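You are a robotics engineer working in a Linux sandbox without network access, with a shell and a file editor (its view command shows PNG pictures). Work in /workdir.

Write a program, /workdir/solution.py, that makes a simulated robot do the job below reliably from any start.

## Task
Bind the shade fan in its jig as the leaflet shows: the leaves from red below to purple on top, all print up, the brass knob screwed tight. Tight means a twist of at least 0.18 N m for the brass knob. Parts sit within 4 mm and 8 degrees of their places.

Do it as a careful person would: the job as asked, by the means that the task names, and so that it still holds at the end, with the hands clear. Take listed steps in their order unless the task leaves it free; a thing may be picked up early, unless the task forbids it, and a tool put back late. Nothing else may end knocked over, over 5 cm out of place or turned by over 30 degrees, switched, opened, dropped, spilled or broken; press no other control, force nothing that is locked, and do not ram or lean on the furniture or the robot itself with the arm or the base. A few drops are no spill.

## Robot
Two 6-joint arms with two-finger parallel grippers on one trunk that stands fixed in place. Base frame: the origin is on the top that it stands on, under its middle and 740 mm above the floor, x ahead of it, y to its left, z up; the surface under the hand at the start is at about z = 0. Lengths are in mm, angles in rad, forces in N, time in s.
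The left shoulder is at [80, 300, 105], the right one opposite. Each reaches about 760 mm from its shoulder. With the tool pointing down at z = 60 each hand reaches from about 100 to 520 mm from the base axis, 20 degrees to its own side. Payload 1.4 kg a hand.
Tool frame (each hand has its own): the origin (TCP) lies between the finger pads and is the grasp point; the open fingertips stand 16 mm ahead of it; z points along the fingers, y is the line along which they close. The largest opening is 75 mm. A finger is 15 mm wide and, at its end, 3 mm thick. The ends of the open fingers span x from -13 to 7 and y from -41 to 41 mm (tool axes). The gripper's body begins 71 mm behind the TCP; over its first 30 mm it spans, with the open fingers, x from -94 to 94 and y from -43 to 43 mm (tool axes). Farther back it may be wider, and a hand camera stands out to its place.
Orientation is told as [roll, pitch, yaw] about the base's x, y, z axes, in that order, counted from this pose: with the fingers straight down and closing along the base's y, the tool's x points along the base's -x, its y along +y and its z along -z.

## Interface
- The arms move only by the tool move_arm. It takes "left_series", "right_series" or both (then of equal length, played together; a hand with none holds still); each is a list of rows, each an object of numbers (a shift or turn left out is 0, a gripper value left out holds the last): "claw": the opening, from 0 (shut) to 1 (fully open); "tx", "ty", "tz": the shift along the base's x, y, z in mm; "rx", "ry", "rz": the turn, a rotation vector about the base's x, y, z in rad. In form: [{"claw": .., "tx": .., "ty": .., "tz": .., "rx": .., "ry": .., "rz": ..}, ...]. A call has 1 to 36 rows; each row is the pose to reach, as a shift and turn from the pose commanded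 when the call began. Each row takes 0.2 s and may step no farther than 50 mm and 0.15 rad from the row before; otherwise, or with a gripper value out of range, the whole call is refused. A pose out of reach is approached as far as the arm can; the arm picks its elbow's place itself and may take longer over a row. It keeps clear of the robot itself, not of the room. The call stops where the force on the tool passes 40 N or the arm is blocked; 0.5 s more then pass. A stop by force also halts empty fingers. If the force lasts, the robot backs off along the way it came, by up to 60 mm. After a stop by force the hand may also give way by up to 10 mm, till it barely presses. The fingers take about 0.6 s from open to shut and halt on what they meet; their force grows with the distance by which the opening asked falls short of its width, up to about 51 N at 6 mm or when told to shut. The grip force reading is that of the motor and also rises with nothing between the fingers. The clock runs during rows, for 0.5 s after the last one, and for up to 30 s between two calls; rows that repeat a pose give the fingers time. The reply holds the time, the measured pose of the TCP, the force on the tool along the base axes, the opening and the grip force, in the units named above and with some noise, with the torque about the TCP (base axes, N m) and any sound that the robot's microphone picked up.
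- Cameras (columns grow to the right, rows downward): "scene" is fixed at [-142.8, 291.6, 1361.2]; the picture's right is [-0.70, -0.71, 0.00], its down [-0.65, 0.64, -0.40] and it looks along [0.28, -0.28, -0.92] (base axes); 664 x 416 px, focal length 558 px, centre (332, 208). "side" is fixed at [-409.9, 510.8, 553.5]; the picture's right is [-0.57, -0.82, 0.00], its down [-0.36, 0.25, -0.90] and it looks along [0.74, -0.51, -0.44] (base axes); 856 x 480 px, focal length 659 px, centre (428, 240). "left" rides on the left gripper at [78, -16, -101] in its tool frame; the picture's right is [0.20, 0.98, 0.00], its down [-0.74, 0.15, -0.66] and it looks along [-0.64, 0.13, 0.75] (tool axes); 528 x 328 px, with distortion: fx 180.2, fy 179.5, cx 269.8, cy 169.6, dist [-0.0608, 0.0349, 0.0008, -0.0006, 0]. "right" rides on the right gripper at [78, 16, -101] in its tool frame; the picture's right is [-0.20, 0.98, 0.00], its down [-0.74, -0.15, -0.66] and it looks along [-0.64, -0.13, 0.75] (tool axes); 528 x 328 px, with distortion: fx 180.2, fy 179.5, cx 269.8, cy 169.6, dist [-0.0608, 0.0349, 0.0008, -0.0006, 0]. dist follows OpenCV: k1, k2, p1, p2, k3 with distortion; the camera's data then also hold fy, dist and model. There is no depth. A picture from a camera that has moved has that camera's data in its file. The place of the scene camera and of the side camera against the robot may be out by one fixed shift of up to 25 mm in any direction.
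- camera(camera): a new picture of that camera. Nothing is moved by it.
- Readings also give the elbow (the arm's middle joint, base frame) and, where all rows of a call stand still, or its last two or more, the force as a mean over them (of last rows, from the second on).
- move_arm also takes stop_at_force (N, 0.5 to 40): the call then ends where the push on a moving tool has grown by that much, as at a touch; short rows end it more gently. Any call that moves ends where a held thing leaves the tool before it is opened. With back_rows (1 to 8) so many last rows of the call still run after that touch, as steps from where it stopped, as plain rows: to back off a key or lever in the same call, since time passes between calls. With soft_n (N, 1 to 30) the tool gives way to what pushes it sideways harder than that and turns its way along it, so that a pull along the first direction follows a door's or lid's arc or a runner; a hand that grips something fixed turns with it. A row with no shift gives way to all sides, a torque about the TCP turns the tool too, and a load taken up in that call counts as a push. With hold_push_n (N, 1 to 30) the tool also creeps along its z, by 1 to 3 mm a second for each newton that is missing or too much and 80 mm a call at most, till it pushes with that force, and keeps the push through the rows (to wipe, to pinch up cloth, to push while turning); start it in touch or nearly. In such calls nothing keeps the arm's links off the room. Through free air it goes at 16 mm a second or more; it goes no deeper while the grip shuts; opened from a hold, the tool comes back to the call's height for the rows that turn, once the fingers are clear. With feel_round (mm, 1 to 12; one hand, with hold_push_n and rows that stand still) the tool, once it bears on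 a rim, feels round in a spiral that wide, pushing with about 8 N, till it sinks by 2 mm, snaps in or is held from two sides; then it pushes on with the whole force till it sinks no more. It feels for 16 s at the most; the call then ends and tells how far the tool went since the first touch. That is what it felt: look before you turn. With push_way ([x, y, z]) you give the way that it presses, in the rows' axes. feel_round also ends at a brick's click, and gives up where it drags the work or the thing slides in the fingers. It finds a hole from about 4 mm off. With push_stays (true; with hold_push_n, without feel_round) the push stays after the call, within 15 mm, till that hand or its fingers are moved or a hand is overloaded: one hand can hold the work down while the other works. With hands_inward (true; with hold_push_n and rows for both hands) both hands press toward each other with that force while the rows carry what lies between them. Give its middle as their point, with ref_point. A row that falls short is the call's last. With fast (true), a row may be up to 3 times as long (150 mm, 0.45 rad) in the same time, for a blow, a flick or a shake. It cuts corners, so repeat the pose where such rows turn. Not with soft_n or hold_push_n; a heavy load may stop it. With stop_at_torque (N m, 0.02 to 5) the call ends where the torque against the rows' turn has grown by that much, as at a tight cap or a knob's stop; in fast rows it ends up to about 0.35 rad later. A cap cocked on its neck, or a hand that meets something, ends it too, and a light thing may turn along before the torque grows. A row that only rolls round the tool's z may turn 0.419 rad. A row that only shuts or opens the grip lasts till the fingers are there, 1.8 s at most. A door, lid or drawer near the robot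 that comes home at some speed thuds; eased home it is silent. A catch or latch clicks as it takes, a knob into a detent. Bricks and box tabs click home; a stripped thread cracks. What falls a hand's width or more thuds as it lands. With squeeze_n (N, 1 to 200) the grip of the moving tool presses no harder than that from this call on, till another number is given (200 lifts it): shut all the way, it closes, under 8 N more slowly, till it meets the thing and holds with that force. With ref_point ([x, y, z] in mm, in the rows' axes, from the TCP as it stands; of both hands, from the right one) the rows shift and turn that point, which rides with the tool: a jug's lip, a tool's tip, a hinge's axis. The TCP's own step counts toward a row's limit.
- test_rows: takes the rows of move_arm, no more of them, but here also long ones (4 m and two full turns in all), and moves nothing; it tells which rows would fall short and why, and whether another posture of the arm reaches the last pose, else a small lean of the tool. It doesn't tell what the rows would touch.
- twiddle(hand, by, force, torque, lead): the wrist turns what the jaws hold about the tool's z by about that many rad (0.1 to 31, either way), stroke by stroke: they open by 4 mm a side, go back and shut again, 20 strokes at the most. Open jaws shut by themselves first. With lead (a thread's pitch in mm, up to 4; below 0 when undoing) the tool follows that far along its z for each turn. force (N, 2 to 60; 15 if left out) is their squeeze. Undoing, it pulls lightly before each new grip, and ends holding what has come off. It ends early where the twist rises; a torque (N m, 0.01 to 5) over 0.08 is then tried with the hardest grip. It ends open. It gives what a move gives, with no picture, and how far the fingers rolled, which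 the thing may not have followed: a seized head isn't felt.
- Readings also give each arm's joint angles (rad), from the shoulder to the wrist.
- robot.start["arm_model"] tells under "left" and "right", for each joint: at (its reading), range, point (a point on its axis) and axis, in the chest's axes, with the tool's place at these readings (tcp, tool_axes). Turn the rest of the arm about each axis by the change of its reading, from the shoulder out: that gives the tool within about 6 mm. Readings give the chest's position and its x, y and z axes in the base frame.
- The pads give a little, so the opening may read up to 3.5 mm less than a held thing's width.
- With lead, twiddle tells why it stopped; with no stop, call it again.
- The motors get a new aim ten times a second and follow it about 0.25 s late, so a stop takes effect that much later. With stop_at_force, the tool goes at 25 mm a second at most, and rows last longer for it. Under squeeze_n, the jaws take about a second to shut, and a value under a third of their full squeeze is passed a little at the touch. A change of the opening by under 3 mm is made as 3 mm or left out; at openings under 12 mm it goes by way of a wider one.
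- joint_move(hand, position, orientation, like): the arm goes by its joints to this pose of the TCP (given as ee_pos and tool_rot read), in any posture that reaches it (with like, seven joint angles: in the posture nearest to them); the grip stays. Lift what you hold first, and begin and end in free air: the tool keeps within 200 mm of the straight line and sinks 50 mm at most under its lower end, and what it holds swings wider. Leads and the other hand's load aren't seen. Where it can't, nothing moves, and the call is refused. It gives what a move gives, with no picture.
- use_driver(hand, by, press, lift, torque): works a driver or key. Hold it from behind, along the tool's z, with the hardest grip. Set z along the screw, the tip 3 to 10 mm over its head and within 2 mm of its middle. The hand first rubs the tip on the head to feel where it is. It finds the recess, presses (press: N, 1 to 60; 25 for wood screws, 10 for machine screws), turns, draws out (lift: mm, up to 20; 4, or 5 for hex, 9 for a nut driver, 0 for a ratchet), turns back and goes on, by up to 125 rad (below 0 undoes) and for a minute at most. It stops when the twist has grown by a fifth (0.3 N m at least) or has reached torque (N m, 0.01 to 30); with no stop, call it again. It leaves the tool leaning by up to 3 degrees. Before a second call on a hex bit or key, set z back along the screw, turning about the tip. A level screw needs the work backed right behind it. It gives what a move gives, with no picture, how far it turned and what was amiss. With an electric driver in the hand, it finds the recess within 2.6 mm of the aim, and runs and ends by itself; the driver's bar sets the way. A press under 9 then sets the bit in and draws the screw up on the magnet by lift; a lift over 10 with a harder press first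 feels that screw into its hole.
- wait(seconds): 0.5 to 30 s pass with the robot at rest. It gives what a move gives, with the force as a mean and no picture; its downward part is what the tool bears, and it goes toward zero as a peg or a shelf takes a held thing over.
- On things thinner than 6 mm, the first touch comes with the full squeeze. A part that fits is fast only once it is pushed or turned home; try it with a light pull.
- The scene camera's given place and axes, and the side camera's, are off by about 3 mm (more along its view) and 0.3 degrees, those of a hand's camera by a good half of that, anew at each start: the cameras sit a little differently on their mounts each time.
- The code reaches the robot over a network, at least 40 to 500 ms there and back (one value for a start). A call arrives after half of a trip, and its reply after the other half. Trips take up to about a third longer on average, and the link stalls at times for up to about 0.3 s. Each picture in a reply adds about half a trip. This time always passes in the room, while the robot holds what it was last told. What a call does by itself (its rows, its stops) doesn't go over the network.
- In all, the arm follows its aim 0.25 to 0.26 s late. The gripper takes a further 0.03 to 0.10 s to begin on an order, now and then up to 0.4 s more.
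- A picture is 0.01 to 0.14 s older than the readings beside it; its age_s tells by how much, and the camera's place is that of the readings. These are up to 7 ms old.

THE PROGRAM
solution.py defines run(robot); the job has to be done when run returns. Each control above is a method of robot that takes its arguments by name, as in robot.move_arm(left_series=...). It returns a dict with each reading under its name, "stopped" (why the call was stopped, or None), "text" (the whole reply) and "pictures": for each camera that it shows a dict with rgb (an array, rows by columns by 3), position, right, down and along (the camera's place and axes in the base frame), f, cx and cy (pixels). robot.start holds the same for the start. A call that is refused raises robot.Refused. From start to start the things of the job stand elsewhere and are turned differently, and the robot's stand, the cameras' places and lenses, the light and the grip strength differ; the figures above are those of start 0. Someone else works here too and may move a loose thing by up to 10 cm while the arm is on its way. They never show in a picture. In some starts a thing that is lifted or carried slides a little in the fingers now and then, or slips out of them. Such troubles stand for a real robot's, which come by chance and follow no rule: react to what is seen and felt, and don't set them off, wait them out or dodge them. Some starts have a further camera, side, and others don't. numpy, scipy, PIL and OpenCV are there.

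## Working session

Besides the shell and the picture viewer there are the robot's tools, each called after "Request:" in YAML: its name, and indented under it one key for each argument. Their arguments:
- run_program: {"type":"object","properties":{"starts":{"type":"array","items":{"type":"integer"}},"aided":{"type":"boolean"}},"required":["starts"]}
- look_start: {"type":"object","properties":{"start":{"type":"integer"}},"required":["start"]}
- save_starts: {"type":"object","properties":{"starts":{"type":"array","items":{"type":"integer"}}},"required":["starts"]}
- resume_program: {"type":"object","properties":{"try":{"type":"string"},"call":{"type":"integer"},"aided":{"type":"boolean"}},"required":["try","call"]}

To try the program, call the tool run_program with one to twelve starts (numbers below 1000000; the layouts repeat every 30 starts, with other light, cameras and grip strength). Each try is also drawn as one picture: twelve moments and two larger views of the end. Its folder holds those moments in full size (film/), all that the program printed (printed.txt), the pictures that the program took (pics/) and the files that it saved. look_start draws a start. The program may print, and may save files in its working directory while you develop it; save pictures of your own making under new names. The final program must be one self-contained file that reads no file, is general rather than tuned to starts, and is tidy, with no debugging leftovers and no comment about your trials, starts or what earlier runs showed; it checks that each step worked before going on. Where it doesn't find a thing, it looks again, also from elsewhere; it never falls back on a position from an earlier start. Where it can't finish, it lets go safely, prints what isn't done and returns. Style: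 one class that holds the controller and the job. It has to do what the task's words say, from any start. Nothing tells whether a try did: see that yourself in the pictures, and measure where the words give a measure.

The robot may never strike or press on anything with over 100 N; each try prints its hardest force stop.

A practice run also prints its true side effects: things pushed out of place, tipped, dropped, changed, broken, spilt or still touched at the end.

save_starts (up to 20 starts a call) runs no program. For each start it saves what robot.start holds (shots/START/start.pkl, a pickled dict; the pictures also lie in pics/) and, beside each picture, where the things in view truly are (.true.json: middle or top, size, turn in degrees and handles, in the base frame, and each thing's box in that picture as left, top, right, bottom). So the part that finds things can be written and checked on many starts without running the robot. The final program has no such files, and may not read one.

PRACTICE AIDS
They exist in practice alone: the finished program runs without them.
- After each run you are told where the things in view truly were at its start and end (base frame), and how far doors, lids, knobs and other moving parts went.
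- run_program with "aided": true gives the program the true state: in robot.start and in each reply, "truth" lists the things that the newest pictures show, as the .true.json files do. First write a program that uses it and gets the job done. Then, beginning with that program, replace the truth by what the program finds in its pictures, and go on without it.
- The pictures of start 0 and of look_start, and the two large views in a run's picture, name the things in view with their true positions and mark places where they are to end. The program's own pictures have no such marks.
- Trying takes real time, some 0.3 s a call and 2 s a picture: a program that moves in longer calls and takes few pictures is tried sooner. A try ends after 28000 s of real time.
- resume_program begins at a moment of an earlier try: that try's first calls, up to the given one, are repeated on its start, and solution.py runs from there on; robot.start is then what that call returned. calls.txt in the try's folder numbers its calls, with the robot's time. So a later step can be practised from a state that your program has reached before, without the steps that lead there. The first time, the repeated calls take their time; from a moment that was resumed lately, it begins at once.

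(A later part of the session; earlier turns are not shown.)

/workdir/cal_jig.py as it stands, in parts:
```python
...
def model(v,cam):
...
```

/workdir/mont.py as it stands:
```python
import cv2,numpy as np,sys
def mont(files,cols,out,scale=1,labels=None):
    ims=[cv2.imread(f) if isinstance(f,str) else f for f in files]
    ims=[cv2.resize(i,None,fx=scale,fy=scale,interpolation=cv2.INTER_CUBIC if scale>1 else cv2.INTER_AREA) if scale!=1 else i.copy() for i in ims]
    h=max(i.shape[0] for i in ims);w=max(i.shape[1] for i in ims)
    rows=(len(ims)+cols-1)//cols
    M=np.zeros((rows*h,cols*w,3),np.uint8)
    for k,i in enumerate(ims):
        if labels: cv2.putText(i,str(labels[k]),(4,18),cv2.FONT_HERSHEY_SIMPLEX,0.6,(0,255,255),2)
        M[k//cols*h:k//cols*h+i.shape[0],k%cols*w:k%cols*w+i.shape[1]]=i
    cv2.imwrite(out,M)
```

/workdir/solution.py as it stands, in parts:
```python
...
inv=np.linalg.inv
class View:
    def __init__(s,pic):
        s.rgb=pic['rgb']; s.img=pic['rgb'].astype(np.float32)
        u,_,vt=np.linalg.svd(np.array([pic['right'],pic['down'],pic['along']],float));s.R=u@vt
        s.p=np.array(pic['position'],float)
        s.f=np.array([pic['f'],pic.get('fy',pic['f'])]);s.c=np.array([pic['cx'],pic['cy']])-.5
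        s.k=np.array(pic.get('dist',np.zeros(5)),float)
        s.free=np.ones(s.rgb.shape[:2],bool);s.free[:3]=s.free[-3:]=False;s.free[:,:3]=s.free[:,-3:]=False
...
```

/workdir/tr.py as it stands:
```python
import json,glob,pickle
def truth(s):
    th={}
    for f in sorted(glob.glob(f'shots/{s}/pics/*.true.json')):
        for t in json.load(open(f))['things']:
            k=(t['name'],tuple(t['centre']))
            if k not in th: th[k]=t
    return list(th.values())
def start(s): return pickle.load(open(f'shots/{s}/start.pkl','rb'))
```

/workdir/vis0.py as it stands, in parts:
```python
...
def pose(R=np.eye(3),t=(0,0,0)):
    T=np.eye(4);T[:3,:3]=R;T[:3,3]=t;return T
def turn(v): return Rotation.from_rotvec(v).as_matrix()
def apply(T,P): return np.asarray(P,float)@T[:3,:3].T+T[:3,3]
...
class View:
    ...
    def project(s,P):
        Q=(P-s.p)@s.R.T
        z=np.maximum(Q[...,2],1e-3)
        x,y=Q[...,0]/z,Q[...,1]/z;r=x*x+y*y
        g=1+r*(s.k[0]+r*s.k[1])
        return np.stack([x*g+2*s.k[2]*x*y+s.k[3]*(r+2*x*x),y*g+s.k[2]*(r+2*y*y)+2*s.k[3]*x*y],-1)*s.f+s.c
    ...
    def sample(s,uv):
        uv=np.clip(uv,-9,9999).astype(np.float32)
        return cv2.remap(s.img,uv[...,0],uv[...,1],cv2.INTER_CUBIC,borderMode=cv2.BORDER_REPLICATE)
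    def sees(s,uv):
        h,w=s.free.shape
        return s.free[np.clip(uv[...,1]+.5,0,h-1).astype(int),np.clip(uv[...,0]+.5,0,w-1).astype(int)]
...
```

View /workdir/v/a.png

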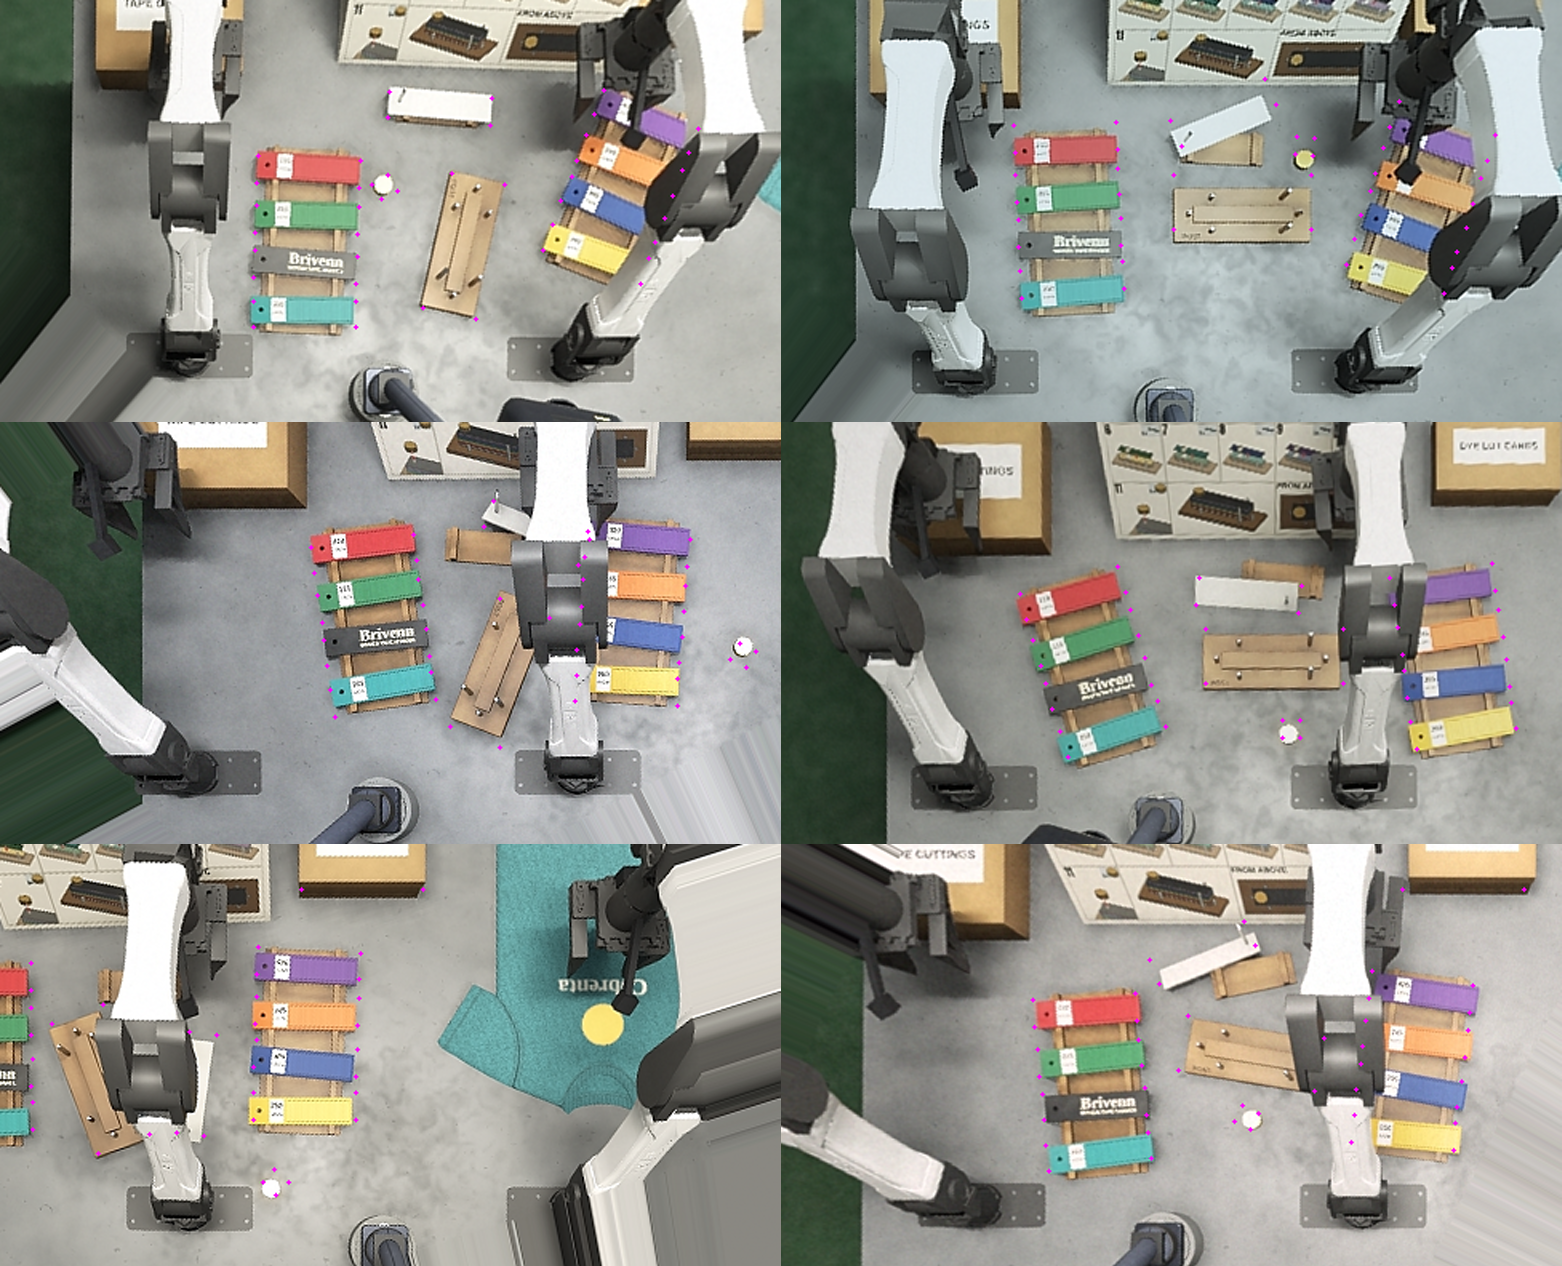

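```bash
cd /workdir; cat > t3.py <<'E'
from vis0 import *
from tr import *
import collections
S=collections.defaultdict(list)
def white(img):
    p=img[::4,::4].reshape(-1,3);mx=p.max(1);mn=p.min(1)
    k=(mx-mn<.25*mx)&(mx>90)&(mx<250)
    return np.median(p[k],0)
for s in range(30):
    d=start(s)
    for c in d['pictures']:
        v=View(d['pictures'][c]);w=white(v.img if c in('scene','side') else v.img[:200]);S['W'+c].append(w)
        for t in truth(s):
            if 'shade' in t['name'] or t['name'] in('binding jig','front cover','back cover','brass knob'):
                T=pose(turn([0,0,np.radians(t['yaw'])]),t['centre'][:2]+[18])
                a=.15 if 'knob' in t['name'] else 1
                X,Y=np.meshgrid(np.arange(-10,60,4)*a,np.arange(-8,9,4)*a)
                u=v.project(apply(T,np.stack([X,Y,0*X],-1)))
                if not v.sees(u).all() or (c in('left','right') and u[...,1].max()>200): continue
                p=np.median(v.sample(u).reshape(-1,3),0)/w
                h=cv2.cvtColor(p.astype(np.float32)[None,None],cv2.COLOR_RGB2HSV)[0,0]
                if h[1]>.25 or 'cover' in t['name']: S[t['name'][:6],'hand' if c in('left','right') else c].append([(h[0]+30)%360-30,h[1]*100,h[2]*100])
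for k in sorted(S,key=str):
    a=np.array(S[k]);print(k,len(a),*[np.percentile(a[:,i],[3,15,50,85,97]).round().astype(int) for i in range(3)])
E
python3 t3.py
```

```text
('back c', 'hand') 15 [-18 -11  53 260 302] [0 1 3 4 5] [ 77  87 131 143 148]
('back c', 'scene') 30 [-19   4  33 307 320] [1 1 2 4 5] [ 82 129 139 148 155]
('back c', 'side') 30 [-14  16 235 297 319] [1 1 4 6 8] [ 40  83 113 142 159]
('bindin', 'scene') 27 [27 29 33 34 34] [26 27 30 32 36] [106 114 121 127 129]
('bindin', 'side') 29 [26 30 33 34 36] [35 37 43 46 52] [ 56  90 111 122 139]
('blue s', 'hand') 4 [220 220 220 222 223] [42 46 52 52 52] [110 110 115 122 122]
('blue s', 'scene') 26 [220 223 224 225 227] [37 41 45 49 50] [ 87 106 113 120 121]
('blue s', 'side') 27 [221 221 222 222 223] [49 52 55 56 58] [106 109 116 130 134]
('brass ', 'hand') 3 [40 40 40 46 47] [42 45 55 58 59] [ 45  50  65 119 137]
('brass ', 'scene') 3 [41 42 45 48 49] [36 39 46 55 58] [ 58  77 132 147 152]
('brass ', 'side') 20 [34 39 40 42 44] [28 40 51 54 55] [ 44  69  83  92 122]
('front ', 'hand') 3 [19 20 24 34 37] [ 4  5  8 15 17] [ 65  71  88 110 118]
('front ', 'scene') 30 [13 27 37 42 51] [ 2  3  7 12 14] [ 65  73  98 114 126]
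('front ', 'side') 30 [  9  23  39 280 314] [ 1  2  5  8 16] [ 54  75 104 124 130]
('green ', 'hand') 2 [122 124 130 136 138] [30 31 33 35 36] [103 104 108 111 112]
('green ', 'scene') 30 [138 139 140 141 142] [32 34 40 44 46] [ 95  96 100 105 107]
('green ', 'side') 23 [135 141 142 144 144] [33 39 44 51 53] [ 79  98 104 112 123]
('orange', 'hand') 22 [26 28 30 33 35] [47 48 53 55 59] [133 138 142 151 154]
('orange', 'scene') 30 [26 26 28 29 30] [45 48 53 58 60] [133 136 142 155 160]
('orange', 'side') 29 [29 30 31 35 37] [43 45 50 56 59] [127 135 140 153 161]
('purple', 'hand') 23 [269 270 271 274 278] [32 40 42 44 44] [ 72 104 114 120 128]
('purple', 'scene') 29 [268 269 270 272 277] [29 36 39 41 42] [ 81  91 111 116 120]
('purple', 'side') 29 [270 271 274 276 283] [33 42 44 45 48] [ 94 105 114 123 130]
('red sh', 'hand') 10 [-3 -3 -2 -1  3] [48 49 51 56 63] [ 93 131 138 148 150]
('red sh', 'scene') 30 [-1 -1 -1 -1  0] [52 54 59 62 64] [119 127 132 137 143]
('red sh', 'side') 24 [-2 -2 -2 -1  5] [52 58 63 67 68] [ 99 129 135 147 151]
('teal s', 'hand') 2 [179 179 179 180 180] [42 43 45 47 48] [ 94 100 115 130 135]
('teal s', 'scene') 29 [177 179 180 181 181] [37 40 47 52 57] [ 97 106 111 115 119]
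('teal s', 'side') 27 [180 180 181 182 184] [36 45 51 60 61] [ 99 110 114 128 133]
('yellow', 'hand') 3 [44 45 50 52 52] [39 40 42 60 66] [ 82  99 147 149 150]
('yellow', 'scene') 27 [44 49 50 52 55] [33 38 46 51 58] [ 94 130 143 157 164]
('yellow', 'side') 23 [47 49 51 56 58] [28 33 41 49 59] [115 133 140 145 158]
Wleft 30 [147 154 173 188 204] [147 157 174 190 199] [142 152 167 182 192]
Wright 30 [149 163 172 189 200] [157 165 176 194 209] [153 161 169 191 201]
Wscene 30 [142 154 166 179 185] [145 154 168 179 187] [141 145 166 176 184]
Wside 30 [152 159 178 185 191] [158 165 181 189 195] [154 162 174 183 189]
```

```bash
mkdir -p /workdir/src; cd /workdir
cat > src/a_geo.py <<'E'
from types import SimpleNamespace

import cv2
import numpy as np
from numpy.linalg import inv, norm
from scipy.spatial.transform import Rotation

UP = np.array([0., 0., 1.])
DOWN = np.diag([-1., 1., -1.])


# ---------------------------------------------------------------- poses (4 x 4, mm)

def unit(v):
    return v / np.maximum(norm(v, axis=-1, keepdims=True), 1e-9)


def turn(vector):
    return Rotation.from_rotvec(vector).as_matrix()


def rotation_vector(R):
    return Rotation.from_matrix(R[:3, :3]).as_rotvec()


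def pose(R=np.eye(3), t=(0, 0, 0)):
    T = np.eye(4)
    T[:3, :3], T[:3, 3] = R, t
    return T


def shift(x=0, y=0, z=0):
    return pose(t=(x, y, z))


def level(x, y, z, yaw):
    return pose(turn(UP * yaw), (x, y, z))


def yaw_of(T):
    return np.arctan2(T[1, 0], T[0, 0])


def apply(T, points):
    return np.asarray(points, float) @ T[:3, :3].T + T[:3, 3]


def blend(A, B, part):
    R = turn(part * rotation_vector(B @ inv(A))) @ A[:3, :3]
    return pose(R, A[:3, 3] + part * (B[:3, 3] - A[:3, 3]))


# ---------------------------------------------------------------- arm kinematics

JOINTS = [0, 1, 3, 4, 5, 6]


def make_arm(model, chest):
    """The measures of one arm, worked out from the robot's own model of it."""
    arm = SimpleNamespace(
        at=np.array(model['at'])[JOINTS], range=np.array(model['range'])[JOINTS],
        points=np.array(model['point'])[JOINTS] + chest, axes=unit(np.array(model['axis'])[JOINTS]),
        tool=pose(turn(rotation_vector(np.array(model['tool_axes']).T)), np.array(model['tcp']) + chest))
    tool, points, axes = chain(arm, np.array([0, 0, 1, 1, 1, 0]) * np.pi / 2)
    arm.sign = np.sign([axes[0, 2], axes[4, 0], axes[5, 2]])
    arm.base = points[0, :2]
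    arm.shoulder = np.array([points[1, 0] - points[0, 0], points[1, 2]])
    arm.upper = points[2, 2] - points[1, 2]
    arm.fore = (points[3] - points[2])[[0, 2]]
    arm.drop = points[3, 2] - points[4, 2]
    arm.wrist = apply(inv(tool), [points[5, 0], points[5, 1], points[4, 2]])
    return arm


def chain(arm, q):
    """The tool's pose at these joint angles, and a point and the direction of each joint's axis."""
    T, points, axes = np.eye(4), [], []
    for point, axis, R in zip(arm.points, arm.axes, turn(arm.axes * (q - arm.at)[:, None])):
        points.append(apply(T, point))
        axes.append(T[:3, :3] @ axis)
        T = T @ pose(R, point - R @ point)
    return T @ arm.tool, np.array(points), np.array(axes)


def forward(arm, q):
    return chain(arm, q)[0]


def inverse(arm, T):
    """Joint angles for a pose of the tool, whatever their limits."""
    wrist = apply(T, arm.wrist)
    out = wrist[:2] - arm.base
    heading = np.arctan2(out[1], out[0])
    c, s = unit(out)
    M = np.array([[c, s, 0], [-s, c, 0], [0, 0, 1]]) @ T[:3, :3] @ DOWN
    pitch, side, roll = np.arctan2(M[0, 2], M[2, 2]), -np.arcsin(M[1, 2]), np.arctan2(M[1, 0], M[1, 1])
    r = norm(out) + arm.drop * np.sin(pitch) - arm.shoulder[0]
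    z = wrist[2] + arm.drop * np.cos(pitch) - arm.shoulder[1]
    fore = norm(arm.fore)
    cosine = np.clip((r * r + z * z - arm.upper ** 2 - fore ** 2) / (2 * arm.upper * fore), -1, 1)
    bend = np.arccos(cosine)
    lift = np.arctan2(r, z) - np.arctan2(fore * np.sin(bend), arm.upper + fore * cosine)
    elbow = bend + np.pi / 2 - np.arctan2(*arm.fore)
    return np.array([arm.sign[0] * heading, lift, elbow, pitch + np.pi - lift - elbow,
                     np.pi / 2 + arm.sign[1] * side, arm.sign[2] * roll])


def slack(arm, q):
    """How far the nearest joint is from an end of its range, or the elbow from being straight."""
    straight = np.pi / 2 - np.arctan2(*arm.fore)
    return min((q - arm.range[:, 0]).min(), (arm.range[:, 1] - q).min(), q[2] - straight - .3)


def lean_to_reach(arm, T):
    """Joint angles for this pose, with the fingers leaning outward as far as the wrist needs it."""
    out = unit(T[:2, 3] - arm.base)
    for lean in np.arange(0, .9, .03):
        q = inverse(arm, pose(turn(lean * np.array([out[1], -out[0], 0])) @ T[:3, :3], T[:3, 3]))
        if q[3] < arm.range[3, 1] - .05 and slack(arm, np.r_[q[:5], 0]) > .04:
            break
    return np.clip(q, arm.range[:, 0] + .04, arm.range[:, 1] - .04)

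E
cat > src/b_vis.py <<'E'

# ---------------------------------------------------------------- pictures

def make_view(picture):
    """A picture with its camera; free marks the pixels that nothing known covers."""
    u, _, vt = np.linalg.svd(np.array([picture['right'], picture['down'], picture['along']], float))
    image = np.asarray(picture['rgb'], np.float32)
    free = np.zeros(image.shape[:2], np.uint8)
    free[3:-3, 3:-3] = 1
    pixels = image[:2 * len(image) // 3:4, ::4].reshape(-1, 3)
    top = pixels.max(1)
    grey = pixels[(np.ptp(pixels, axis=1) < .25 * top) & (top > 90) & (top < 250)]
    return SimpleNamespace(
        image=image, free=free, pose=pose((u @ vt).T, picture['position']),
        focal=np.array([picture['f'], picture.get('fy', picture['f'])]),
        centre=np.array([picture['cx'], picture['cy']]) - .5, lens=np.array(picture.get('dist', [0] * 5), float),
        grey=np.median(grey, 0) if len(grey) > 50 else np.full(3, 170, np.float32))


def project(view, points):
    Q = (points - view.pose[:3, 3]) @ view.pose[:3, :3]
    z = np.maximum(Q[..., 2], 1e-3)
    x, y = Q[..., 0] / z, Q[..., 1] / z
    r = x * x + y * y
    k1, k2, p1, p2 = view.lens[:4]
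    g = 1 + r * (k1 + r * k2)
    uv = np.stack([x * g + 2 * p1 * x * y + p2 * (r + 2 * x * x), y * g + p1 * (r + 2 * y * y) + 2 * p2 * x * y], -1)
    return np.clip(uv * view.focal + view.centre, -2e4, 2e4)


def sample(view, uv):
    uv = uv.astype(np.float32)
    found = cv2.remap(view.image, uv[..., 0], uv[..., 1], cv2.INTER_CUBIC, borderMode=cv2.BORDER_REPLICATE)
    return np.clip(found, 1, 255)


def sees(view, uv):
    rows, columns = view.free.shape
    return view.free[np.clip(uv[..., 1] + .5, 0, rows - 1).astype(int),
                     np.clip(uv[..., 0] + .5, 0, columns - 1).astype(int)] > 0


def cover(view, corners, margin=2):
    """Marks as covered what lies behind the convex body with these corners."""
    corners = np.asarray(corners, float)
    parts = np.linspace(0, .5, 5)[:, None, None, None]
    uv = project(view, (corners[:, None] * parts + corners * (1 - parts)).reshape(-1, 3))
    hull = cv2.convexHull(np.round(uv).astype(np.int32))
    cv2.fillConvexPoly(view.free, hull, 0)
    cv2.polylines(view.free, [hull], True, 0, 2 * margin)


def corners_of(low, high):
    return np.array([(x, y, z) for x in (low[0], high[0]) for y in (low[1], high[1]) for z in (low[2], high[2])], float)


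FINGER = np.array([(7, 0, 16), (-5, 0, 16), (7, 3, 16), (-5, 3, 16), (7, 0, -62), (5, 25, -60), (-45, 0, -27),
                   (-90, 0, -52)], float)
PALM = corners_of((-90, -75, -75), (2, 75, -58))


def cover_gripper(view, tool, opening):
    for side in (1, -1):
        cover(view, apply(tool, (FINGER + (0, opening / 2, 0)) * (1, side, 1)))
    cover(view, apply(tool, PALM))


# ---------------------------------------------------------------- shapes of the things
# A shape is an array of edge points: place (3), direction (3), and 1 where the thing's own colour lies to its left.

LENGTH, WIDTH, THICK = 160, 42, 4
HOLE = np.array([-64., 0, 0])
POST = 45
SEAT = 20
PINS = [(60, 26, 64), (60, -26, 64), (-50, 26, 33), (-50, -26, 33), (85.5, 0, 33), (-85.5, 0, 33)]
KNOB_RADIUS, KNOB_HEIGHT = 14, 13


def line(a, b, step=3, own=0, margin=1.5):
    a, b = np.array(a, float), np.array(b, float)
    length = norm(b - a)
    parts = np.linspace(margin, length - margin, max(2, int(length / step)))[:, None] / length
    return np.c_[a + (b - a) * parts, np.tile(np.r_[unit(b - a), own], (len(parts), 1))]


def ring(centre, radius, count, own=0):
    a = np.arange(count) * 2 * np.pi / count
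    return np.c_[centre + radius * np.c_[np.cos(a), np.sin(a), 0 * a], -np.sin(a), np.cos(a), 0 * a, own + 0 * a]


def rectangle(x0, x1, y, heights, step=3, own=0):
    """Edges of a rectangle, each at its own height; None leaves one out."""
    c = [(x1, -y), (x1, y), (x0, y), (x0, -y)]
    return [line(c[i] + (z,), c[(i + 1) % 4] + (z,), step, own) for i, z in enumerate(heights) if z is not None]


def facing(x, y, eye):
    """How far the eye stands out beyond each side of a block, as a slope."""
    return np.array([eye[0] - x, eye[1] - y, -eye[0] - x, -eye[1] - y]) / max(eye[2], 1)


def rod(x, y, radius, z0, z1, eye, step=2.5):
    way = eye[:2] - (x, y)
    if norm(way) < 3 * radius:
        return []
    angles = np.arctan2(way[1], way[0]) + np.array([1, -1]) * np.arccos(radius / norm(way))
    sides = [(x + radius * np.cos(a), y + radius * np.sin(a)) for a in angles]
    return [line(s + (z0,), s + (z1,), step, margin=.5) for s in sides]


def unhidden(edges, low, high, eye):
    """The edge points whose line to the eye passes clear of a block."""
    edges = np.concatenate(edges)
    way = eye - edges[:, :3] + 1e-6
    a, b = (np.array(low) - edges[:, :3]) / way, (np.array(high) - edges[:, :3]) / way
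    return edges[np.maximum(np.minimum(a, b).max(1), 0) >= np.maximum(a, b).min(1)]


def plate_shape(name, eye):
    edges = rectangle(-LENGTH / 2, LENGTH / 2, WIDTH / 2, np.where(facing(80, 21, eye) > 0, 0, THICK), own=1)
    if name == 'back cover':
        edges += rod(HOLE[0], 0, 3, THICK + 1, POST - 2, eye, 2) + [ring(HOLE + UP * POST, 2.5, 10)]
    else:
        edges += [ring(HOLE + UP * THICK, 3.8, 16)]
    if 'cover' not in name:
        edges += rectangle(-49, -26, 18.5, [THICK, None, THICK, None])
    return np.concatenate(edges)


def jig_shape(layers, eye):
    slopes = facing(107.5, 42, eye)
    edges = rectangle(-107.5, 107.5, 42, [12 if s < .05 or s > .2 else None for s in slopes], own=1)
    edges += rectangle(-107.5, 107.5, 42, [1.3 if s > .05 else None for s in slopes])
    for x, y, top in PINS:
        edges += [ring((x, y, top), 2, 6)] + rod(x, y, 4, 14, top - 4, eye)
    if not layers:
        return np.concatenate(edges + rectangle(-78, 78, 12.5, [SEAT] * 4))
    return unhidden(edges, (-82, -23, SEAT), (82, 23, SEAT + THICK * layers + 1), eye)


def knob_shape(eye):
    foot = ring((0, 0, 0), KNOB_RADIUS, 32)
    foot = foot[foot[:, :2] @ eye[:2] > KNOB_RADIUS * (KNOB_RADIUS + .25 * eye[2])]
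    return np.concatenate([ring((0, 0, KNOB_HEIGHT), KNOB_RADIUS, 40), foot]
                          + rod(0, 0, KNOB_RADIUS, 1, KNOB_HEIGHT - 1, eye, 2))


# ---------------------------------------------------------------- fitting a shape to a picture

def likeness(colours, colour):
    """Near 1 where the colours are this one, in light or shade."""
    ratio = np.log((colours + 8) / (colour + 8))
    shade = ratio.mean(-1)
    return 1 / (1 + ((ratio - shade[..., None]) ** 2).sum(-1) / .12 ** 2 + (shade / .3) ** 2)


def edge_offers(view, edges, T, reach):
    """For each edge point: its pixel, its normal, and the offsets and weights of the steps in colour along that."""
    points = apply(T, edges[:, :3])
    uv = project(view, points)
    along = unit(project(view, points + .1 * edges[:, 3:6] @ T[:3, :3].T) - uv)
    normal = np.c_[-along[:, 1], along[:, 0]]
    offsets = np.arange(-reach - 2, reach + 2.01, .5)
    grid = uv[:, None] + normal[:, None] * offsets[:, None]
    profile = sum(sample(view, grid + along[:, None] * k) for k in (-.8, 0, .8)) / 3
    step = norm(profile[:, 2:] - profile[:, :-2], axis=2)
    before, here, after = step[:, 2:-4], step[:, 3:-3], step[:, 4:-2]
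    peak = (here > before) & (here >= after) & sees(view, grid[:, 4:-4])
    weight = peak * here ** 2 / (here ** 2 + 12 ** 2)
    own = (edges[:, 6] > 0) & sees(view, uv)
    if own.sum() > 5:
        inward = edges[own, :3] + 7 * np.cross(UP, edges[own, 3:6])
        like = likeness(profile[own], np.median(sample(view, project(view, apply(T, inward))[None])[0], 0))
        weight[own] *= np.clip(.2 + 2 * (like[:, :-8] - like[:, 8:]), .05, 1)
    exact = offsets[4:-4] + .25 * (before - after) / np.minimum(before - 2 * here + after, -1e-6)
    return uv, normal, np.where(peak, exact, 99), weight


def fit(view, shape, guess, spread=(.05, .05, .2, 20, 20, 10), reaches=(8, 5, 3, 2, 2), prior=None):
    """The pose near the guess at which a shape's edges lie on the picture's; spread tells how sure the prior is."""
    T, prior = guess, guess if prior is None else prior
    sure = np.diag(1 / np.array(spread, float) ** 2)
    for reach in reaches:
        edges = shape(apply(inv(T), view.pose[:3, 3]))
        edges = edges[sees(view, project(view, apply(T, edges[:, :3])))]
        if len(edges) < 12:
            return SimpleNamespace(pose=guess, score=0, share=0, cov=inv(sure))
        start, normal, offsets, weights = edge_offers(view, edges, T, reach)
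        rows = np.arange(len(edges))
        for scale in (reach / 2, reach / 3.5, reach / 5):
            points = apply(T, edges[:, :3])
            uv = project(view, points)
            misses = offsets - ((uv - start) * normal).sum(1)[:, None]
            trusts = weights / (1 + (misses / scale) ** 2) ** 2
            best = trusts.argmax(1)
            miss, trust = misses[rows, best], trusts[rows, best] / (2 * scale ** 2)
            slope = np.stack([((project(view, points + .1 * e) - uv) * normal).sum(1) * 10 for e in np.eye(3)], 1)
            J = np.c_[np.cross(points - T[:3, 3], slope) @ prior[:3, :3], slope @ prior[:3, :3]]
            back = np.r_[rotation_vector(inv(prior) @ T), apply(inv(prior), T[:3, 3])]
            H = J.T @ (J * trust[:, None]) + sure
            d = np.linalg.solve(H, J.T @ (trust * miss) - sure @ back).reshape(2, 3) @ prior[:3, :3].T
            T = pose(turn(d[0]) @ T[:3, :3], T[:3, 3] + d[1])
    hits = weights[rows, best] * np.exp(-.5 * (miss / .7) ** 2)
    return SimpleNamespace(pose=T, score=hits.sum(), share=hits.mean(), cov=inv(H), uv=uv, hits=hits)

E
cat > src/x_dev.py <<'E'

import pickle,time
np.set_printoptions(suppress=True,linewidth=220,precision=1)
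def six(T): return np.r_[T[:3,3],np.degrees(Rotation.from_matrix(T[:3,:3]).as_euler('xyz'))]
def overlay(view,fits,name=None,scale=2):
    im=view.image[:,:,::-1].astype(np.uint8)
    im=cv2.resize(im,None,fx=scale,fy=scale,interpolation=cv2.INTER_CUBIC)
    for f in fits:
        for p,h in zip(getattr(f,'uv',[]),getattr(f,'hits',[])):
            cv2.circle(im,tuple(np.round(((p+.5)*scale-.5)*8).astype(int)),8,(0,255,0) if h>.3 else (255,0,255),-1,cv2.LINE_AA,3)
    if name: cv2.imwrite(name,im)
    return im
E
cat > src/x_exp1.py <<'E'

class X:
    DEAD=np.array([6,11,-10,7,7,8])*1e-3
    def __init__(s,robot):
        s.r=robot;s.last=robot.start;s.f=open('log.txt','w');s.n=0;s.rec=[]
        s.arm={h:make_arm(robot.start['arm_model'][h],np.array(robot.start['chest position'])) for h in('left','right')}
        s.aim={h:s.q(h) for h in s.arm}
        s.mount={h:inv(s.tool(h))@make_view(robot.start['pictures'][h]).pose for h in s.arm}
        s.truth={t['name']:t for t in robot.start['truth']}
    def log(s,*a): print(s.n,s.last['clock'],*a,file=s.f,flush=True)
    def call(s,name,**k):
        r=getattr(s.r,name)(**k);s.n+=1
        if 'left_ee_pos' in r: s.last=r
        return r
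    def q(s,h): return np.array(s.last[h+'_joint angles'])[JOINTS]
    def tool(s,h): return pose(Rotation.from_euler('xyz',s.last[h+'_tool_rot']).as_matrix()@DOWN,s.last[h+'_ee_pos'])
    def play(s,h,Q,claw=None,**k):
        a=s.arm[h]
        for i in range(0,len(Q),36):
            T0=forward(a,s.aim[h]);rows=[]
            for q in Q[i:i+36]:
                T=forward(a,q)
                row=dict(zip(('tx','ty','tz','rx','ry','rz'),map(float,np.r_[T[:3,3]-T0[:3,3],rotation_vector(T@inv(T0))])))
                if claw is not None: row['claw']=claw/75
                rows.append(row)
            r=s.call('move_arm',**{h+'_series':rows},**k);s.aim[h]=q
            if r['stopped'] or 'out of reach' in r['text']:
                s.aim[h]=s.q(h);s.log('STOP',r['stopped'],[l for l in r['text'].split('\n') if 'reach' in l]);break
        return r
    def path(s,h,q,step=45,q0=None):
        a=s.arm[h];q0=s.aim[h] if q0 is None else q0;n=1
        while 1:
            Q=[q0+(q-q0)*i/n for i in range(n+1)];Ts=[forward(a,x) for x in Q]
            if all(norm(A[:3,3]-B[:3,3])<step and norm(rotation_vector(A@inv(B)))<.14 for A,B in zip(Ts,Ts[1:])): return Q[1:]
            n+=1
    def shake(s,q,n=8): return [q+s.DEAD*x for x in np.linspace(2.6,1,n)*(-1.)**np.arange(n)]+[q]
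    def go(s,h,T,step=45,shake=0,**k):
        q=lean_to_reach(s.arm[h],T)
        return s.play(h,s.path(h,q,step)+(s.shake(q,shake) if shake else []),**k)
    def look(s,h,tag):
        v=make_view(s.call('camera',camera=h)['pictures'][h]);v.tool=v.pose@inv(s.mount[h]);v.n=s.n;v.tag=tag;v.opening=s.last[h+'_grip_width']
        cover_gripper(v,v.tool,v.opening);v.q=s.q(h);v.aim=s.aim[h]
        s.rec.append(v);return v
    def where(s,n,z):
        t=s.truth[n];return level(*t['centre'][:2],z,np.radians(t['yaw']))
    def best(s,v,shape,T,wide=True,**k):
        G=[shift(x,y,0)@T for x in(-8,0,8) for y in(-8,0,8)] if wide else [T]
        f=max((fit(v,shape,g,**k) for g in G),key=lambda f:f.score);return f
    def show(s,v,*fits):
        v.fits=[f.pose for f in fits];overlay(v,fits,'o%03d.png'%v.n)
        s.log(v.tag,*[x for f in fits for x in(six(f.pose),'%.0f %.2f'%(f.score,f.share))])
    def pick(s,h,name,T,G,opening):
        shape=lambda e:plate_shape(name,e)
        s.go(h,shift(z=135-(T@G)[2,3])@T@G,claw=opening)
        v=s.look(h,name+' high');f=s.best(v,shape,T);s.show(v,f);T=f.pose
        s.go(h,shift(z=35)@T@G,25,6)
        v=s.look(h,name+' low');f=s.best(v,shape,T);s.show(v,f);T=f.pose
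        s.go(h,shift(z=6)@T@G,15,6);s.go(h,T@G,15)
        s.log('at',six(inv(T@G)@s.tool(h)))
        s.play(h,[s.aim[h]]*2,claw=0,squeeze_n=30)
        s.log('grip',s.last[h+'_grip_width'],s.last[h+'_finger_force'])
        s.go(h,shift(z=30)@T@G,15);s.go(h,shift(z=140-(T@G)[2,3])@T@G,30)
        v=s.look(h,name+' held');f=s.best(v,shape,v.tool@inv(G),False);s.show(v,f)
        s.log('held',six(G@inv(v.tool)@f.pose))
        return inv(f.pose)@v.tool
    def jig(s,h,name,G,layers,tag,wide=False):
        v=s.look(h,tag);f=s.best(v,lambda e:plate_shape(name,e),v.tool@inv(G),False,reaches=(3,2,2))
        cover(v,apply(f.pose,corners_of((-80,-21,0),(80,21,4))))
        j=s.best(v,lambda e:jig_shape(layers,e),s.J,wide);s.J=j.pose;s.show(v,f,j)
        s.log('   rel',six(shift(64)@inv(j.pose)@f.pose@shift(-64)),'F',s.last[h+'_ft_force'])
        return inv(f.pose)@v.tool
def run(robot):
    s=X(robot);h='right'
    try:
        for o in s.arm:
            s.call('joint_move',hand=o,position=[300,300 if o=='left' else -250,135],orientation=[0,0,0]);s.aim[o]=inverse(s.arm[o],pose(DOWN,[300,300 if o=='left' else -250,135]))
        q=s.aim['left'].copy();q[0]+=.8*s.arm['left'].sign[0];s.play('left',s.path('left',q))
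        s.J=s.where('binding jig',0)
        s.go(h,s.J@shift(-20,0,135)@pose(turn([0,0,np.pi])@DOWN))
        v=s.look(h,'jig');j=s.best(v,lambda e:jig_shape(0,e),s.J);s.show(v,j);s.J=j.pose
        B=s.where('back cover',s.truth['back cover']['foot_top_z'][0])
        G=pose(turn([0,0,np.pi])@DOWN,(-64,0,37))
        G=s.pick(h,'back cover',B,G,40)
        s.go(h,s.J@shift(z=90)@G)
        G=s.jig(h,'back cover',G,0,'over',True)
        for z in(72,72,42,42):
            s.go(h,s.J@shift(z=z)@G,12,6);G=s.jig(h,'back cover',G,0,'z%d'%z)
        s.go(h,s.J@shift(z=20)@G,8);G=s.jig(h,'back cover',G,0,'down')
        s.play(h,[s.aim[h]]*3,claw=30);s.look(h,'open')
        s.go(h,shift(z=80)@s.tool(h),20);v=s.look(h,'after');j=s.best(v,lambda e:jig_shape(1,e),s.J);b=s.best(v,lambda e:plate_shape('back cover',e),j.pose@shift(z=20),False);s.show(v,j,b);s.log('cover in jig',six(inv(j.pose)@b.pose))
        for layers,name in enumerate(['red','orange'],1):
            name+=' shade leaf'
            G=s.pick(h,name,s.where(name,14),pose(turn([0,0,np.pi])@DOWN,(-15,0,11)),60)
            s.go(h,s.J@shift(z=110)@G)
            G=s.jig(h,name,G,layers,'over',True)
            s.go(h,s.J@shift(30,0,74)@G,20,6);G=s.jig(h,name,G,layers,'axial')
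            s.go(h,s.J@shift(0,-30,74)@G,20,6);G=s.jig(h,name,G,layers,'lateral')
            for i in range(3):
                s.go(h,s.J@shift(0,0,71)@G,20,8);G=s.jig(h,name,G,layers,'on')
            q=s.aim[h].copy();q[1]+=16/(norm(s.tool(h)[:2,3]-s.arm[h].base)-20)
            s.play(h,s.path(h,q,4));G=s.jig(h,name,G,layers,'plunged')
            s.go(h,s.J@shift(0,0,26+4*layers)@G,5);G=s.jig(h,name,G,layers,'down')
            s.play(h,[s.aim[h]]*3,claw=56);s.look(h,'open')
            s.go(h,shift(z=90)@s.tool(h),20);v=s.look(h,'after')
    finally: pickle.dump(s.rec,open('rec.pkl','wb'))
E
cat src/a_geo.py src/b_vis.py src/x_dev.py src/x_exp1.py > solution.py; python3 -c "import solution"; python3 -c "
from tr import *
for s in (0,16,17,20,5,14,22,28):
    T={t['name']:t for t in truth(s)};print(s,[(T[n]['centre'][:2],T[n]['yaw']) for n in('binding jig','back cover','red shade leaf','orange shade leaf','brass knob')])"
```

```text
0 [([237.0, -124.0], 168.0), ([452.0, -86.0], -94.0), ([352.0, 118.0], -93.0), ([362.0, -383.0], -110.0), ([328.0, 0.0], -60.0)]
16 [([281.0, -131.0], 100.0), ([428.0, -113.0], -104.0), ([351.0, 102.0], -95.0), ([320.0, -375.0], -62.0), ([141.0, -145.0], -164.0)]
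17 [([305.0, -120.0], -90.0), ([424.0, -170.0], -98.0), ([328.0, 158.0], -78.0), ([343.0, -372.0], -75.0), ([187.0, -208.0], 19.0)]
20 [([300.0, -142.0], 82.0), ([406.0, -194.0], -84.0), ([374.0, 122.0], -91.0), ([353.0, -383.0], -87.0), ([159.0, -233.0], 167.0)]
5 [([305.0, -170.0], -90.0), ([182.0, -127.0], 53.0), ([362.0, 50.0], -97.0), ([336.0, -439.0], -90.0), ([153.0, -82.0], 6.0)]
14 [([309.0, -148.0], 89.0), ([156.0, -67.0], -102.0), ([410.0, 148.0], -88.0), ([350.0, -407.0], -104.0), ([193.0, -244.0], -19.0)]
22 [([305.0, -220.0], -90.0), ([164.0, -255.0], -87.0), ([388.0, 75.0], -70.0), ([305.0, -493.0], -76.0), ([166.0, -158.0], 129.0)]
28 [([301.0, -146.0], -93.0), ([201.0, -187.0], -86.0), ([437.0, 118.0], -84.0), ([311.0, -394.0], -77.0), ([454.0, -270.0], -158.0)]
```

Request:
run_program:
  starts: [17,0]
  aided: true

```text
start 17: the program ran to its end; ended at 116 s after 91 calls; force stops 0; side effects: none; picture: runs/008_start17/film.png
truly, at the start (base frame, mm): binding jig middle [305.0, -120.0, 32.0], turned -90.0 degrees; back cover middle [424.0, -170.0, 36.0], turned -98.0 degrees; red shade leaf middle [328.0, 158.0, 16.0], turned -78.0 degrees; orange shade leaf middle [343.0, -372.0, 16.0], turned -75.0 degrees; yellow shade leaf middle [200.0, -409.0, 16.0], turned -74.0 degrees; green shade leaf middle [256.0, 141.0, 16.0], turned -76.0 degrees; teal shade leaf middle [112.0, 107.0, 16.0], turned -75.0 degrees; blue shade leaf middle [271.0, -391.0, 16.0], turned -79.0 degrees; purple shade leaf middle [415.0, -354.0, 16.0], turned -77.0 degrees; front cover middle [184.0, 124.0, 16.0], turned -79.0 degrees; brass knob middle [187.0, -208.0, 7.0], turned 19.0 degrees; leaf rest middle [307.0, -382.0, 7.0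], turned -76.0 degrees; cover rest middle [424.0, -170.0, 7.0], turned -98.0 degrees; tape cuttings box middle [575.0, 335.0, 35.0], turned -90.0 degrees; leaf rest middle [220.0, 132.0, 7.0], turned -77.0 degrees; leaflet middle [596.0, -106.0, 133.0], turned -88.0 degrees
truly, at the end (base frame, mm): binding jig middle [305.0, -120.0, 32.0], turned -90.0 degrees; back cover middle [327.0, -120.0, 46.0], turned -90.0 degrees; red shade leaf middle [306.0, -133.0, 44.0], turned -84.0 degrees; orange shade leaf middle [308.0, -137.0, 48.0], turned -85.0 degrees; yellow shade leaf middle [200.0, -409.0, 16.0], turned -74.0 degrees; green shade leaf middle [256.0, 141.0, 16.0], turned -76.0 degrees; teal shade leaf middle [112.0, 107.0, 16.0], turned -75.0 degrees; blue shade leaf middle [272.0, -391.0, 16.0], turned -79.0 degrees; purple shade leaf middle [415.0, -354.0, 16.0], turned -77.0 degrees; front cover middle [184.0, 124.0, 16.0], turned -79.0 degrees; brass knob middle [187.0, -208.0, 7.0], turned 19.0 degrees; cover rest middle [424.0, -170.0, 7.0], turned -98.0 degrees; leaflet middle [596.0, -106.0, 133.0], turned -88.0 degrees; leaf rest middle [220.0, 132.0, 7.0], turned -77.0 degrees; leaf rest middle [308.0, -382.0, 7.0], turned -76.0 degrees; tape cuttings box middle [575.0, 335.0, 35.0], turned -90.0 degrees

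start 0: the program ran to its end; ended at 117 s after 91 calls; force stops 0; side effects: none; picture: runs/008_start0/film.png
truly, at the start (base frame, mm): binding jig middle [237.0, -124.0, 32.0], turned 168.0 degrees; back cover middle [452.0, -86.0, 36.0], turned -94.0 degrees; red shade leaf middle [352.0, 118.0, 16.0], turned -93.0 degrees; orange shade leaf middle [362.0, -383.0, 16.0], turned -110.0 degrees; yellow shade leaf middle [223.0, -331.0, 16.0], turned -109.0 degrees; green shade leaf middle [278.0, 121.0, 16.0], turned -91.0 degrees; teal shade leaf middle [130.0, 126.0, 16.0], turned -90.0 degrees; blue shade leaf middle [293.0, -357.0, 16.0], turned -114.0 degrees; purple shade leaf middle [431.0, -409.0, 16.0], turned -112.0 degrees; front cover middle [204.0, 123.0, 16.0], turned -94.0 degrees; brass knob middle [328.0, 0.0, 7.0], turned -60.0 degrees; leaf rest middle [327.0, -370.0, 7.0], turned -111.0 degrees; tape cuttings box middle [575.0, 335.0, 35.0], turned -90.0 degrees; cover rest middle [452.0, -86.0, 7.0], turned -94.0 degrees; leaf rest middle [241.0, 122.0, 7.0], turned -92.0 degrees; leaflet middle [612.0, -141.0, 133.0], turned -91.0 degrees
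truly, at the end (base frame, mm): binding jig middle [237.0, -124.0, 32.0], turned 168.0 degrees; back cover middle [238.0, -125.0, 44.0], turned 168.0 degrees; red shade leaf middle [217.0, -123.0, 34.0], turned 162.0 degrees; orange shade leaf middle [231.0, -123.0, 56.0], turned 167.0 degrees; yellow shade leaf middle [223.0, -331.0, 16.0], turned -109.0 degrees; green shade leaf middle [278.0, 121.0, 16.0], turned -91.0 degrees; teal shade leaf middle [130.0, 126.0, 16.0], turned -90.0 degrees; blue shade leaf middle [293.0, -357.0, 16.0], turned -114.0 degrees; purple shade leaf middle [431.0, -409.0, 16.0], turned -112.0 degrees; front cover middle [204.0, 123.0, 16.0], turned -94.0 degrees; brass knob middle [328.0, 0.0, 7.0], turned -60.0 degrees; cover rest middle [452.0, -86.0, 7.0], turned -94.0 degrees; leaf rest middle [241.0, 122.0, 7.0], turned -92.0 degrees; leaf rest middle [327.0, -370.0, 7.0], turned -111.0 degrees; leaflet middle [612.0, -141.0, 133.0], turned -91.0 degrees; tape cuttings box middle [575.0, 335.0, 35.0], turned -90.0 degrees
```

```bash
cd /workdir; rm -f v/a.png; cut -c1-170 runs/008_start0/log.txt | head -64; python3 -c "
from mont import mont
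import glob
fs=sorted(glob.glob('runs/008_start0/o0*.png'))[:12]
mont(fs,3,'v/a.png',.5,labels=[f[-7:-4] for f in fs])"
```

```text
5 5.1 jig [ 232.4 -116.6    3.8    0.4   -2.2  166.1] 236 0.64
7 8.7 back cover high [446.9 -83.5   9.   -0.5   1.2 -95. ] 101 0.86
9 11.8 back cover low [447.  -86.1  10.5  -0.3   1.7 -95.3] 105 0.85
11 15.3 at [-1.3 -1.3 -5.7  3.4 -2.7 -0.4]
12 18.0 grip 4.6 31.0
15 20.4 back cover held [449.7 -83.3  83.3   9.5   8.4 -96.5] 61 0.77
15 20.4 held [ 3.  -5.2  1.5 -0.2 -3.3 -2.1]
17 23.8 over [ 236.8 -116.1   91.2    0.3   -2.8  166.6] 57 0.73 [ 235.7 -115.8    3.2    0.4   -2.4  166.3] 37 0.81
17 23.8    rel [ 2.4  0.3 87.5 -0.1 -0.5  0.4] F [0.5, 0.5, -0.3]
19 26.7 z72 [ 239.3 -117.1   74.     0.4   -2.6  166.2] 58 0.73 [ 234.  -117.     1.6    1.    -1.8  166. ] 22 0.24
19 26.7    rel [-2.8 -0.1 71.6 -0.6 -0.8  0.1] F [-0.5, 0.2, 0.6]
21 29.1 z72 [ 236.8 -117.1   72.5    1.3   -1.8  166.2] 59 0.74 [ 233.5 -117.3    1.7    1.4   -1.4  166.2] 14 0.15
21 29.1    rel [-1.4  0.8 70.4 -0.1 -0.4 -0.1] F [0.3, -0.2, -1.1]
23 31.8 z42 [ 234.4 -116.6   42.1    1.7   -1.1  166.8] 60 0.75 [ 234.7 -117.9    1.4    0.4   -1.3  166.2] 74 0.64
23 31.8    rel [ 1.6 -1.7 40.9  1.4  0.2  0.6] F [-0.2, -0.4, -0.5]
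25 34.2 z42 [ 234.6 -118.5   42.     0.5   -1.4  166.5] 59 0.74 [ 234.9 -117.7    1.7    0.6   -1.5  166. ] 75 0.67
25 34.2    rel [ 1.2  0.7 40.5 -0.2  0.1  0.4] F [0.1, 0.0, 0.4]
27 35.6 down [ 236.6 -117.1   29.5    0.1   -1.9  166.7] 58 0.73 [ 234.7 -117.6    1.3    0.3   -1.7  166.1] 78 0.65
27 35.6    rel [-0.9 -1.4 28.  -0.1 -0.2  0.5] F [1.4, -1.2, 1.7]
31 38.9 after [ 233.8 -117.1    1.7    1.1   -1.6  166.1] 100 0.65 [ 235.6 -116.6   22.2   -0.4   -2.   165.9] 111 0.87
31 38.9 cover in jig [-1.1 -0.5 20.6 -1.5 -0.4 -0.2]
33 42.7 red shade leaf high [346.2 121.4  11.8  -1.5   1.7 -93.8] 88 0.70
35 45.8 red shade leaf low [348.4 114.1  12.5  -1.8   1.4 -94.1] 71 0.50
37 49.2 at [  0.3  -0.3  -4.1   6.9 -11.9  -1.2]
38 51.0 grip 41.0 30.5
41 53.4 red shade leaf held [349.2 115.9 116.7  12.1  22.8 -86.1] 33 0.29
41 53.4 held [ 3.3 -3.5  2.1 -0.8  0.8  4.8]
43 57.0 over [ 239.  -114.4  109.3    0.1   -0.4  167.7] 44 0.39 [ 233.9 -117.3    2.2   -0.    -1.6  166.1] 41 0.70
43 57.0    rel [ -1.2  -5.9 108.5   0.2   1.2   1.6] F [0.4, 1.0, 0.4]
45 60.0 axial [ 206.3 -111.7   73.8    0.     0.   165.6] 43 0.38 [ 235.5 -118.7    3.7   -1.1   -0.8  166.3] 54 0.71
45 60.0    rel [31.1 -0.5 70.6  1.1  0.9 -0.6] F [-0.3, -0.5, 0.1]
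47 62.8 lateral [236.2 -92.5  79.1  -1.4  -1.1 166.7] 44 0.39 [ 231.6 -112.9    3.9    0.1   -0.6  174.6] 43 0.41
47 62.8    rel [ -1.3 -11.7  74.6  -1.6  -0.6  -8. ] F [-0.9, 0.5, 0.2]
49 65.9 on [ 227.1 -111.9   76.4   -0.4   -1.7  174.8] 45 0.39 [ 228.6 -116.2    5.4   -2.4    0.5  168.3] 29 0.37
49 65.9    rel [  2.2 -14.   68.    1.9  -2.5   6.4] F [-0.6, 0.8, 0.7]
51 68.7 on [ 221.9 -118.4   77.9   -2.2   -0.7  168.5] 48 0.42 [ 228.8 -116.9    5.2   -2.3    0.3  165.8] 32 0.60
51 68.7    rel [ 6.  -2.7 71.6  0.1 -1.1  2.7] F [0.3, 1.1, 0.0]
53 71.4 on [ 222.  -118.1   78.2   -3.5   -1.3  166. ] 46 0.41 [ 228.3 -116.4    2.7   -1.9    1.7  165.7] 47 0.61
53 71.4    rel [ 3.4  0.5 72.3 -1.6 -3.1  0.1] F [-0.6, 0.4, 0.5]
55 73.0 plunged [ 218.5 -119.7   65.1   -1.3   -3.9  165.9] 46 0.41 [ 225.8 -115.3   -3.    -0.9    2.6  165.6] 41 0.44
55 73.0    rel [ 3.3  4.8 61.1 -0.4 -6.5  0.2] F [-1.8, 0.6, 1.0]
57 75.3 down [ 215.9 -118.3   36.5   -0.    -0.3  165.7] 17 0.14 [ 227.3 -115.8   -2.5   -0.2    3.7  165.8] 29 0.27
57 75.3    rel [ 8.   5.2 35.2  0.2 -4.  -0.1] F [1.3, -1.3, 8.8]
63 81.7 orange shade leaf high [ 357.9 -383.    10.9   -0.9    0.6 -111.4] 94 0.60
65 84.8 orange shade leaf low [ 357.7 -382.8   11.2   -0.6    0.5 -111.2] 96 0.62
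67 88.3 at [-0.4 -1.  -4.2  0.4 -0.1  0. ]
68 90.1 grip 41.2 26.7
71 92.5 orange shade leaf held [ 359.2 -376.1  112.5   -0.7    0.1 -110.7] 48 0.38
71 92.5 held [-7.3 -0.2 -9.8  1.1 -0.1  0.4]
73 95.5 over [ 216.8 -113.8  106.4    0.1    4.6  166.4] 48 0.39 [ 232.8 -115.9   -3.5   -0.8    2.5  165.9] 42 0.58
73 95.5    rel [ 11.4  -0.4 112.9   1.    2.1   0.5] F [1.4, 0.0, 0.1]
75 98.4 axial [ 196.4 -107.9   68.8   -2.9    3.1  166.1] 54 0.46 [ 234.9 -118.5    0.5   -2.6    2.7  165.6] 30 0.25
75 98.4    rel [36.6 -4.4 70.4 -0.4  0.4  0.5] F [-0.7, -0.4, -0.8]
77 101.1 lateral [237.1 -91.1  75.7  -2.9   2.7 165.6] 60 0.51 [ 233.1 -118.2   -2.    -1.6   -1.4  166.7] 60 0.69
77 101.1    rel [  4.5 -28.4  81.5  -1.3   4.2  -1. ] F [0.3, 0.2, 0.1]
79 104.1 on [ 233.8 -120.9   68.8   -1.6   -1.4  167. ] 56 0.48 [ 234.1 -116.5    0.5   -4.2   -1.4  166.3] 34 0.65
79 104.1    rel [ 0.8 -1.4 68.5  2.6 -0.1  0.7] F [-1.1, 0.1, -0.4]
81 106.9 on [ 234.2 -122.1   70.8   -4.2   -1.6  166.4] 55 0.46 [ 233.6 -116.1   -0.6   -4.2   -1.8  166.3] 36 0.68
81 106.9    rel [ 0.2  0.3 71.8  0.1  0.2  0.1] F [-0.2, -0.2, 0.3]
83 109.7 on [ 233.7 -121.8   70.1   -4.4   -1.9  166.5] 56 0.48 [ 233.4 -115.7   -0.7   -4.3   -1.8  166.5] 30 0.57
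83 109.7    rel [ 0.5  0.4 71.  -0.  -0.   0. ] F [0.2, -0.3, -0.7]
85 111.3 plunged [ 233.2 -123.4   60.3   -1.9   -3.   165.9] 43 0.37 [ 233.3 -117.3    1.7   -1.2   -1.9  166.5] 56 0.64
85 111.3    rel [ 0.7  5.4 57.6 -0.7 -1.1 -0.7] F [-1.2, -0.2, 3.1]
87 112.9 down [ 232.4 -121.2   53.4   -1.5   -0.9  166.1] 16 0.13 [ 233.3 -117.8    0.8    0.1   -1.4  166.4] 93 0.72
```

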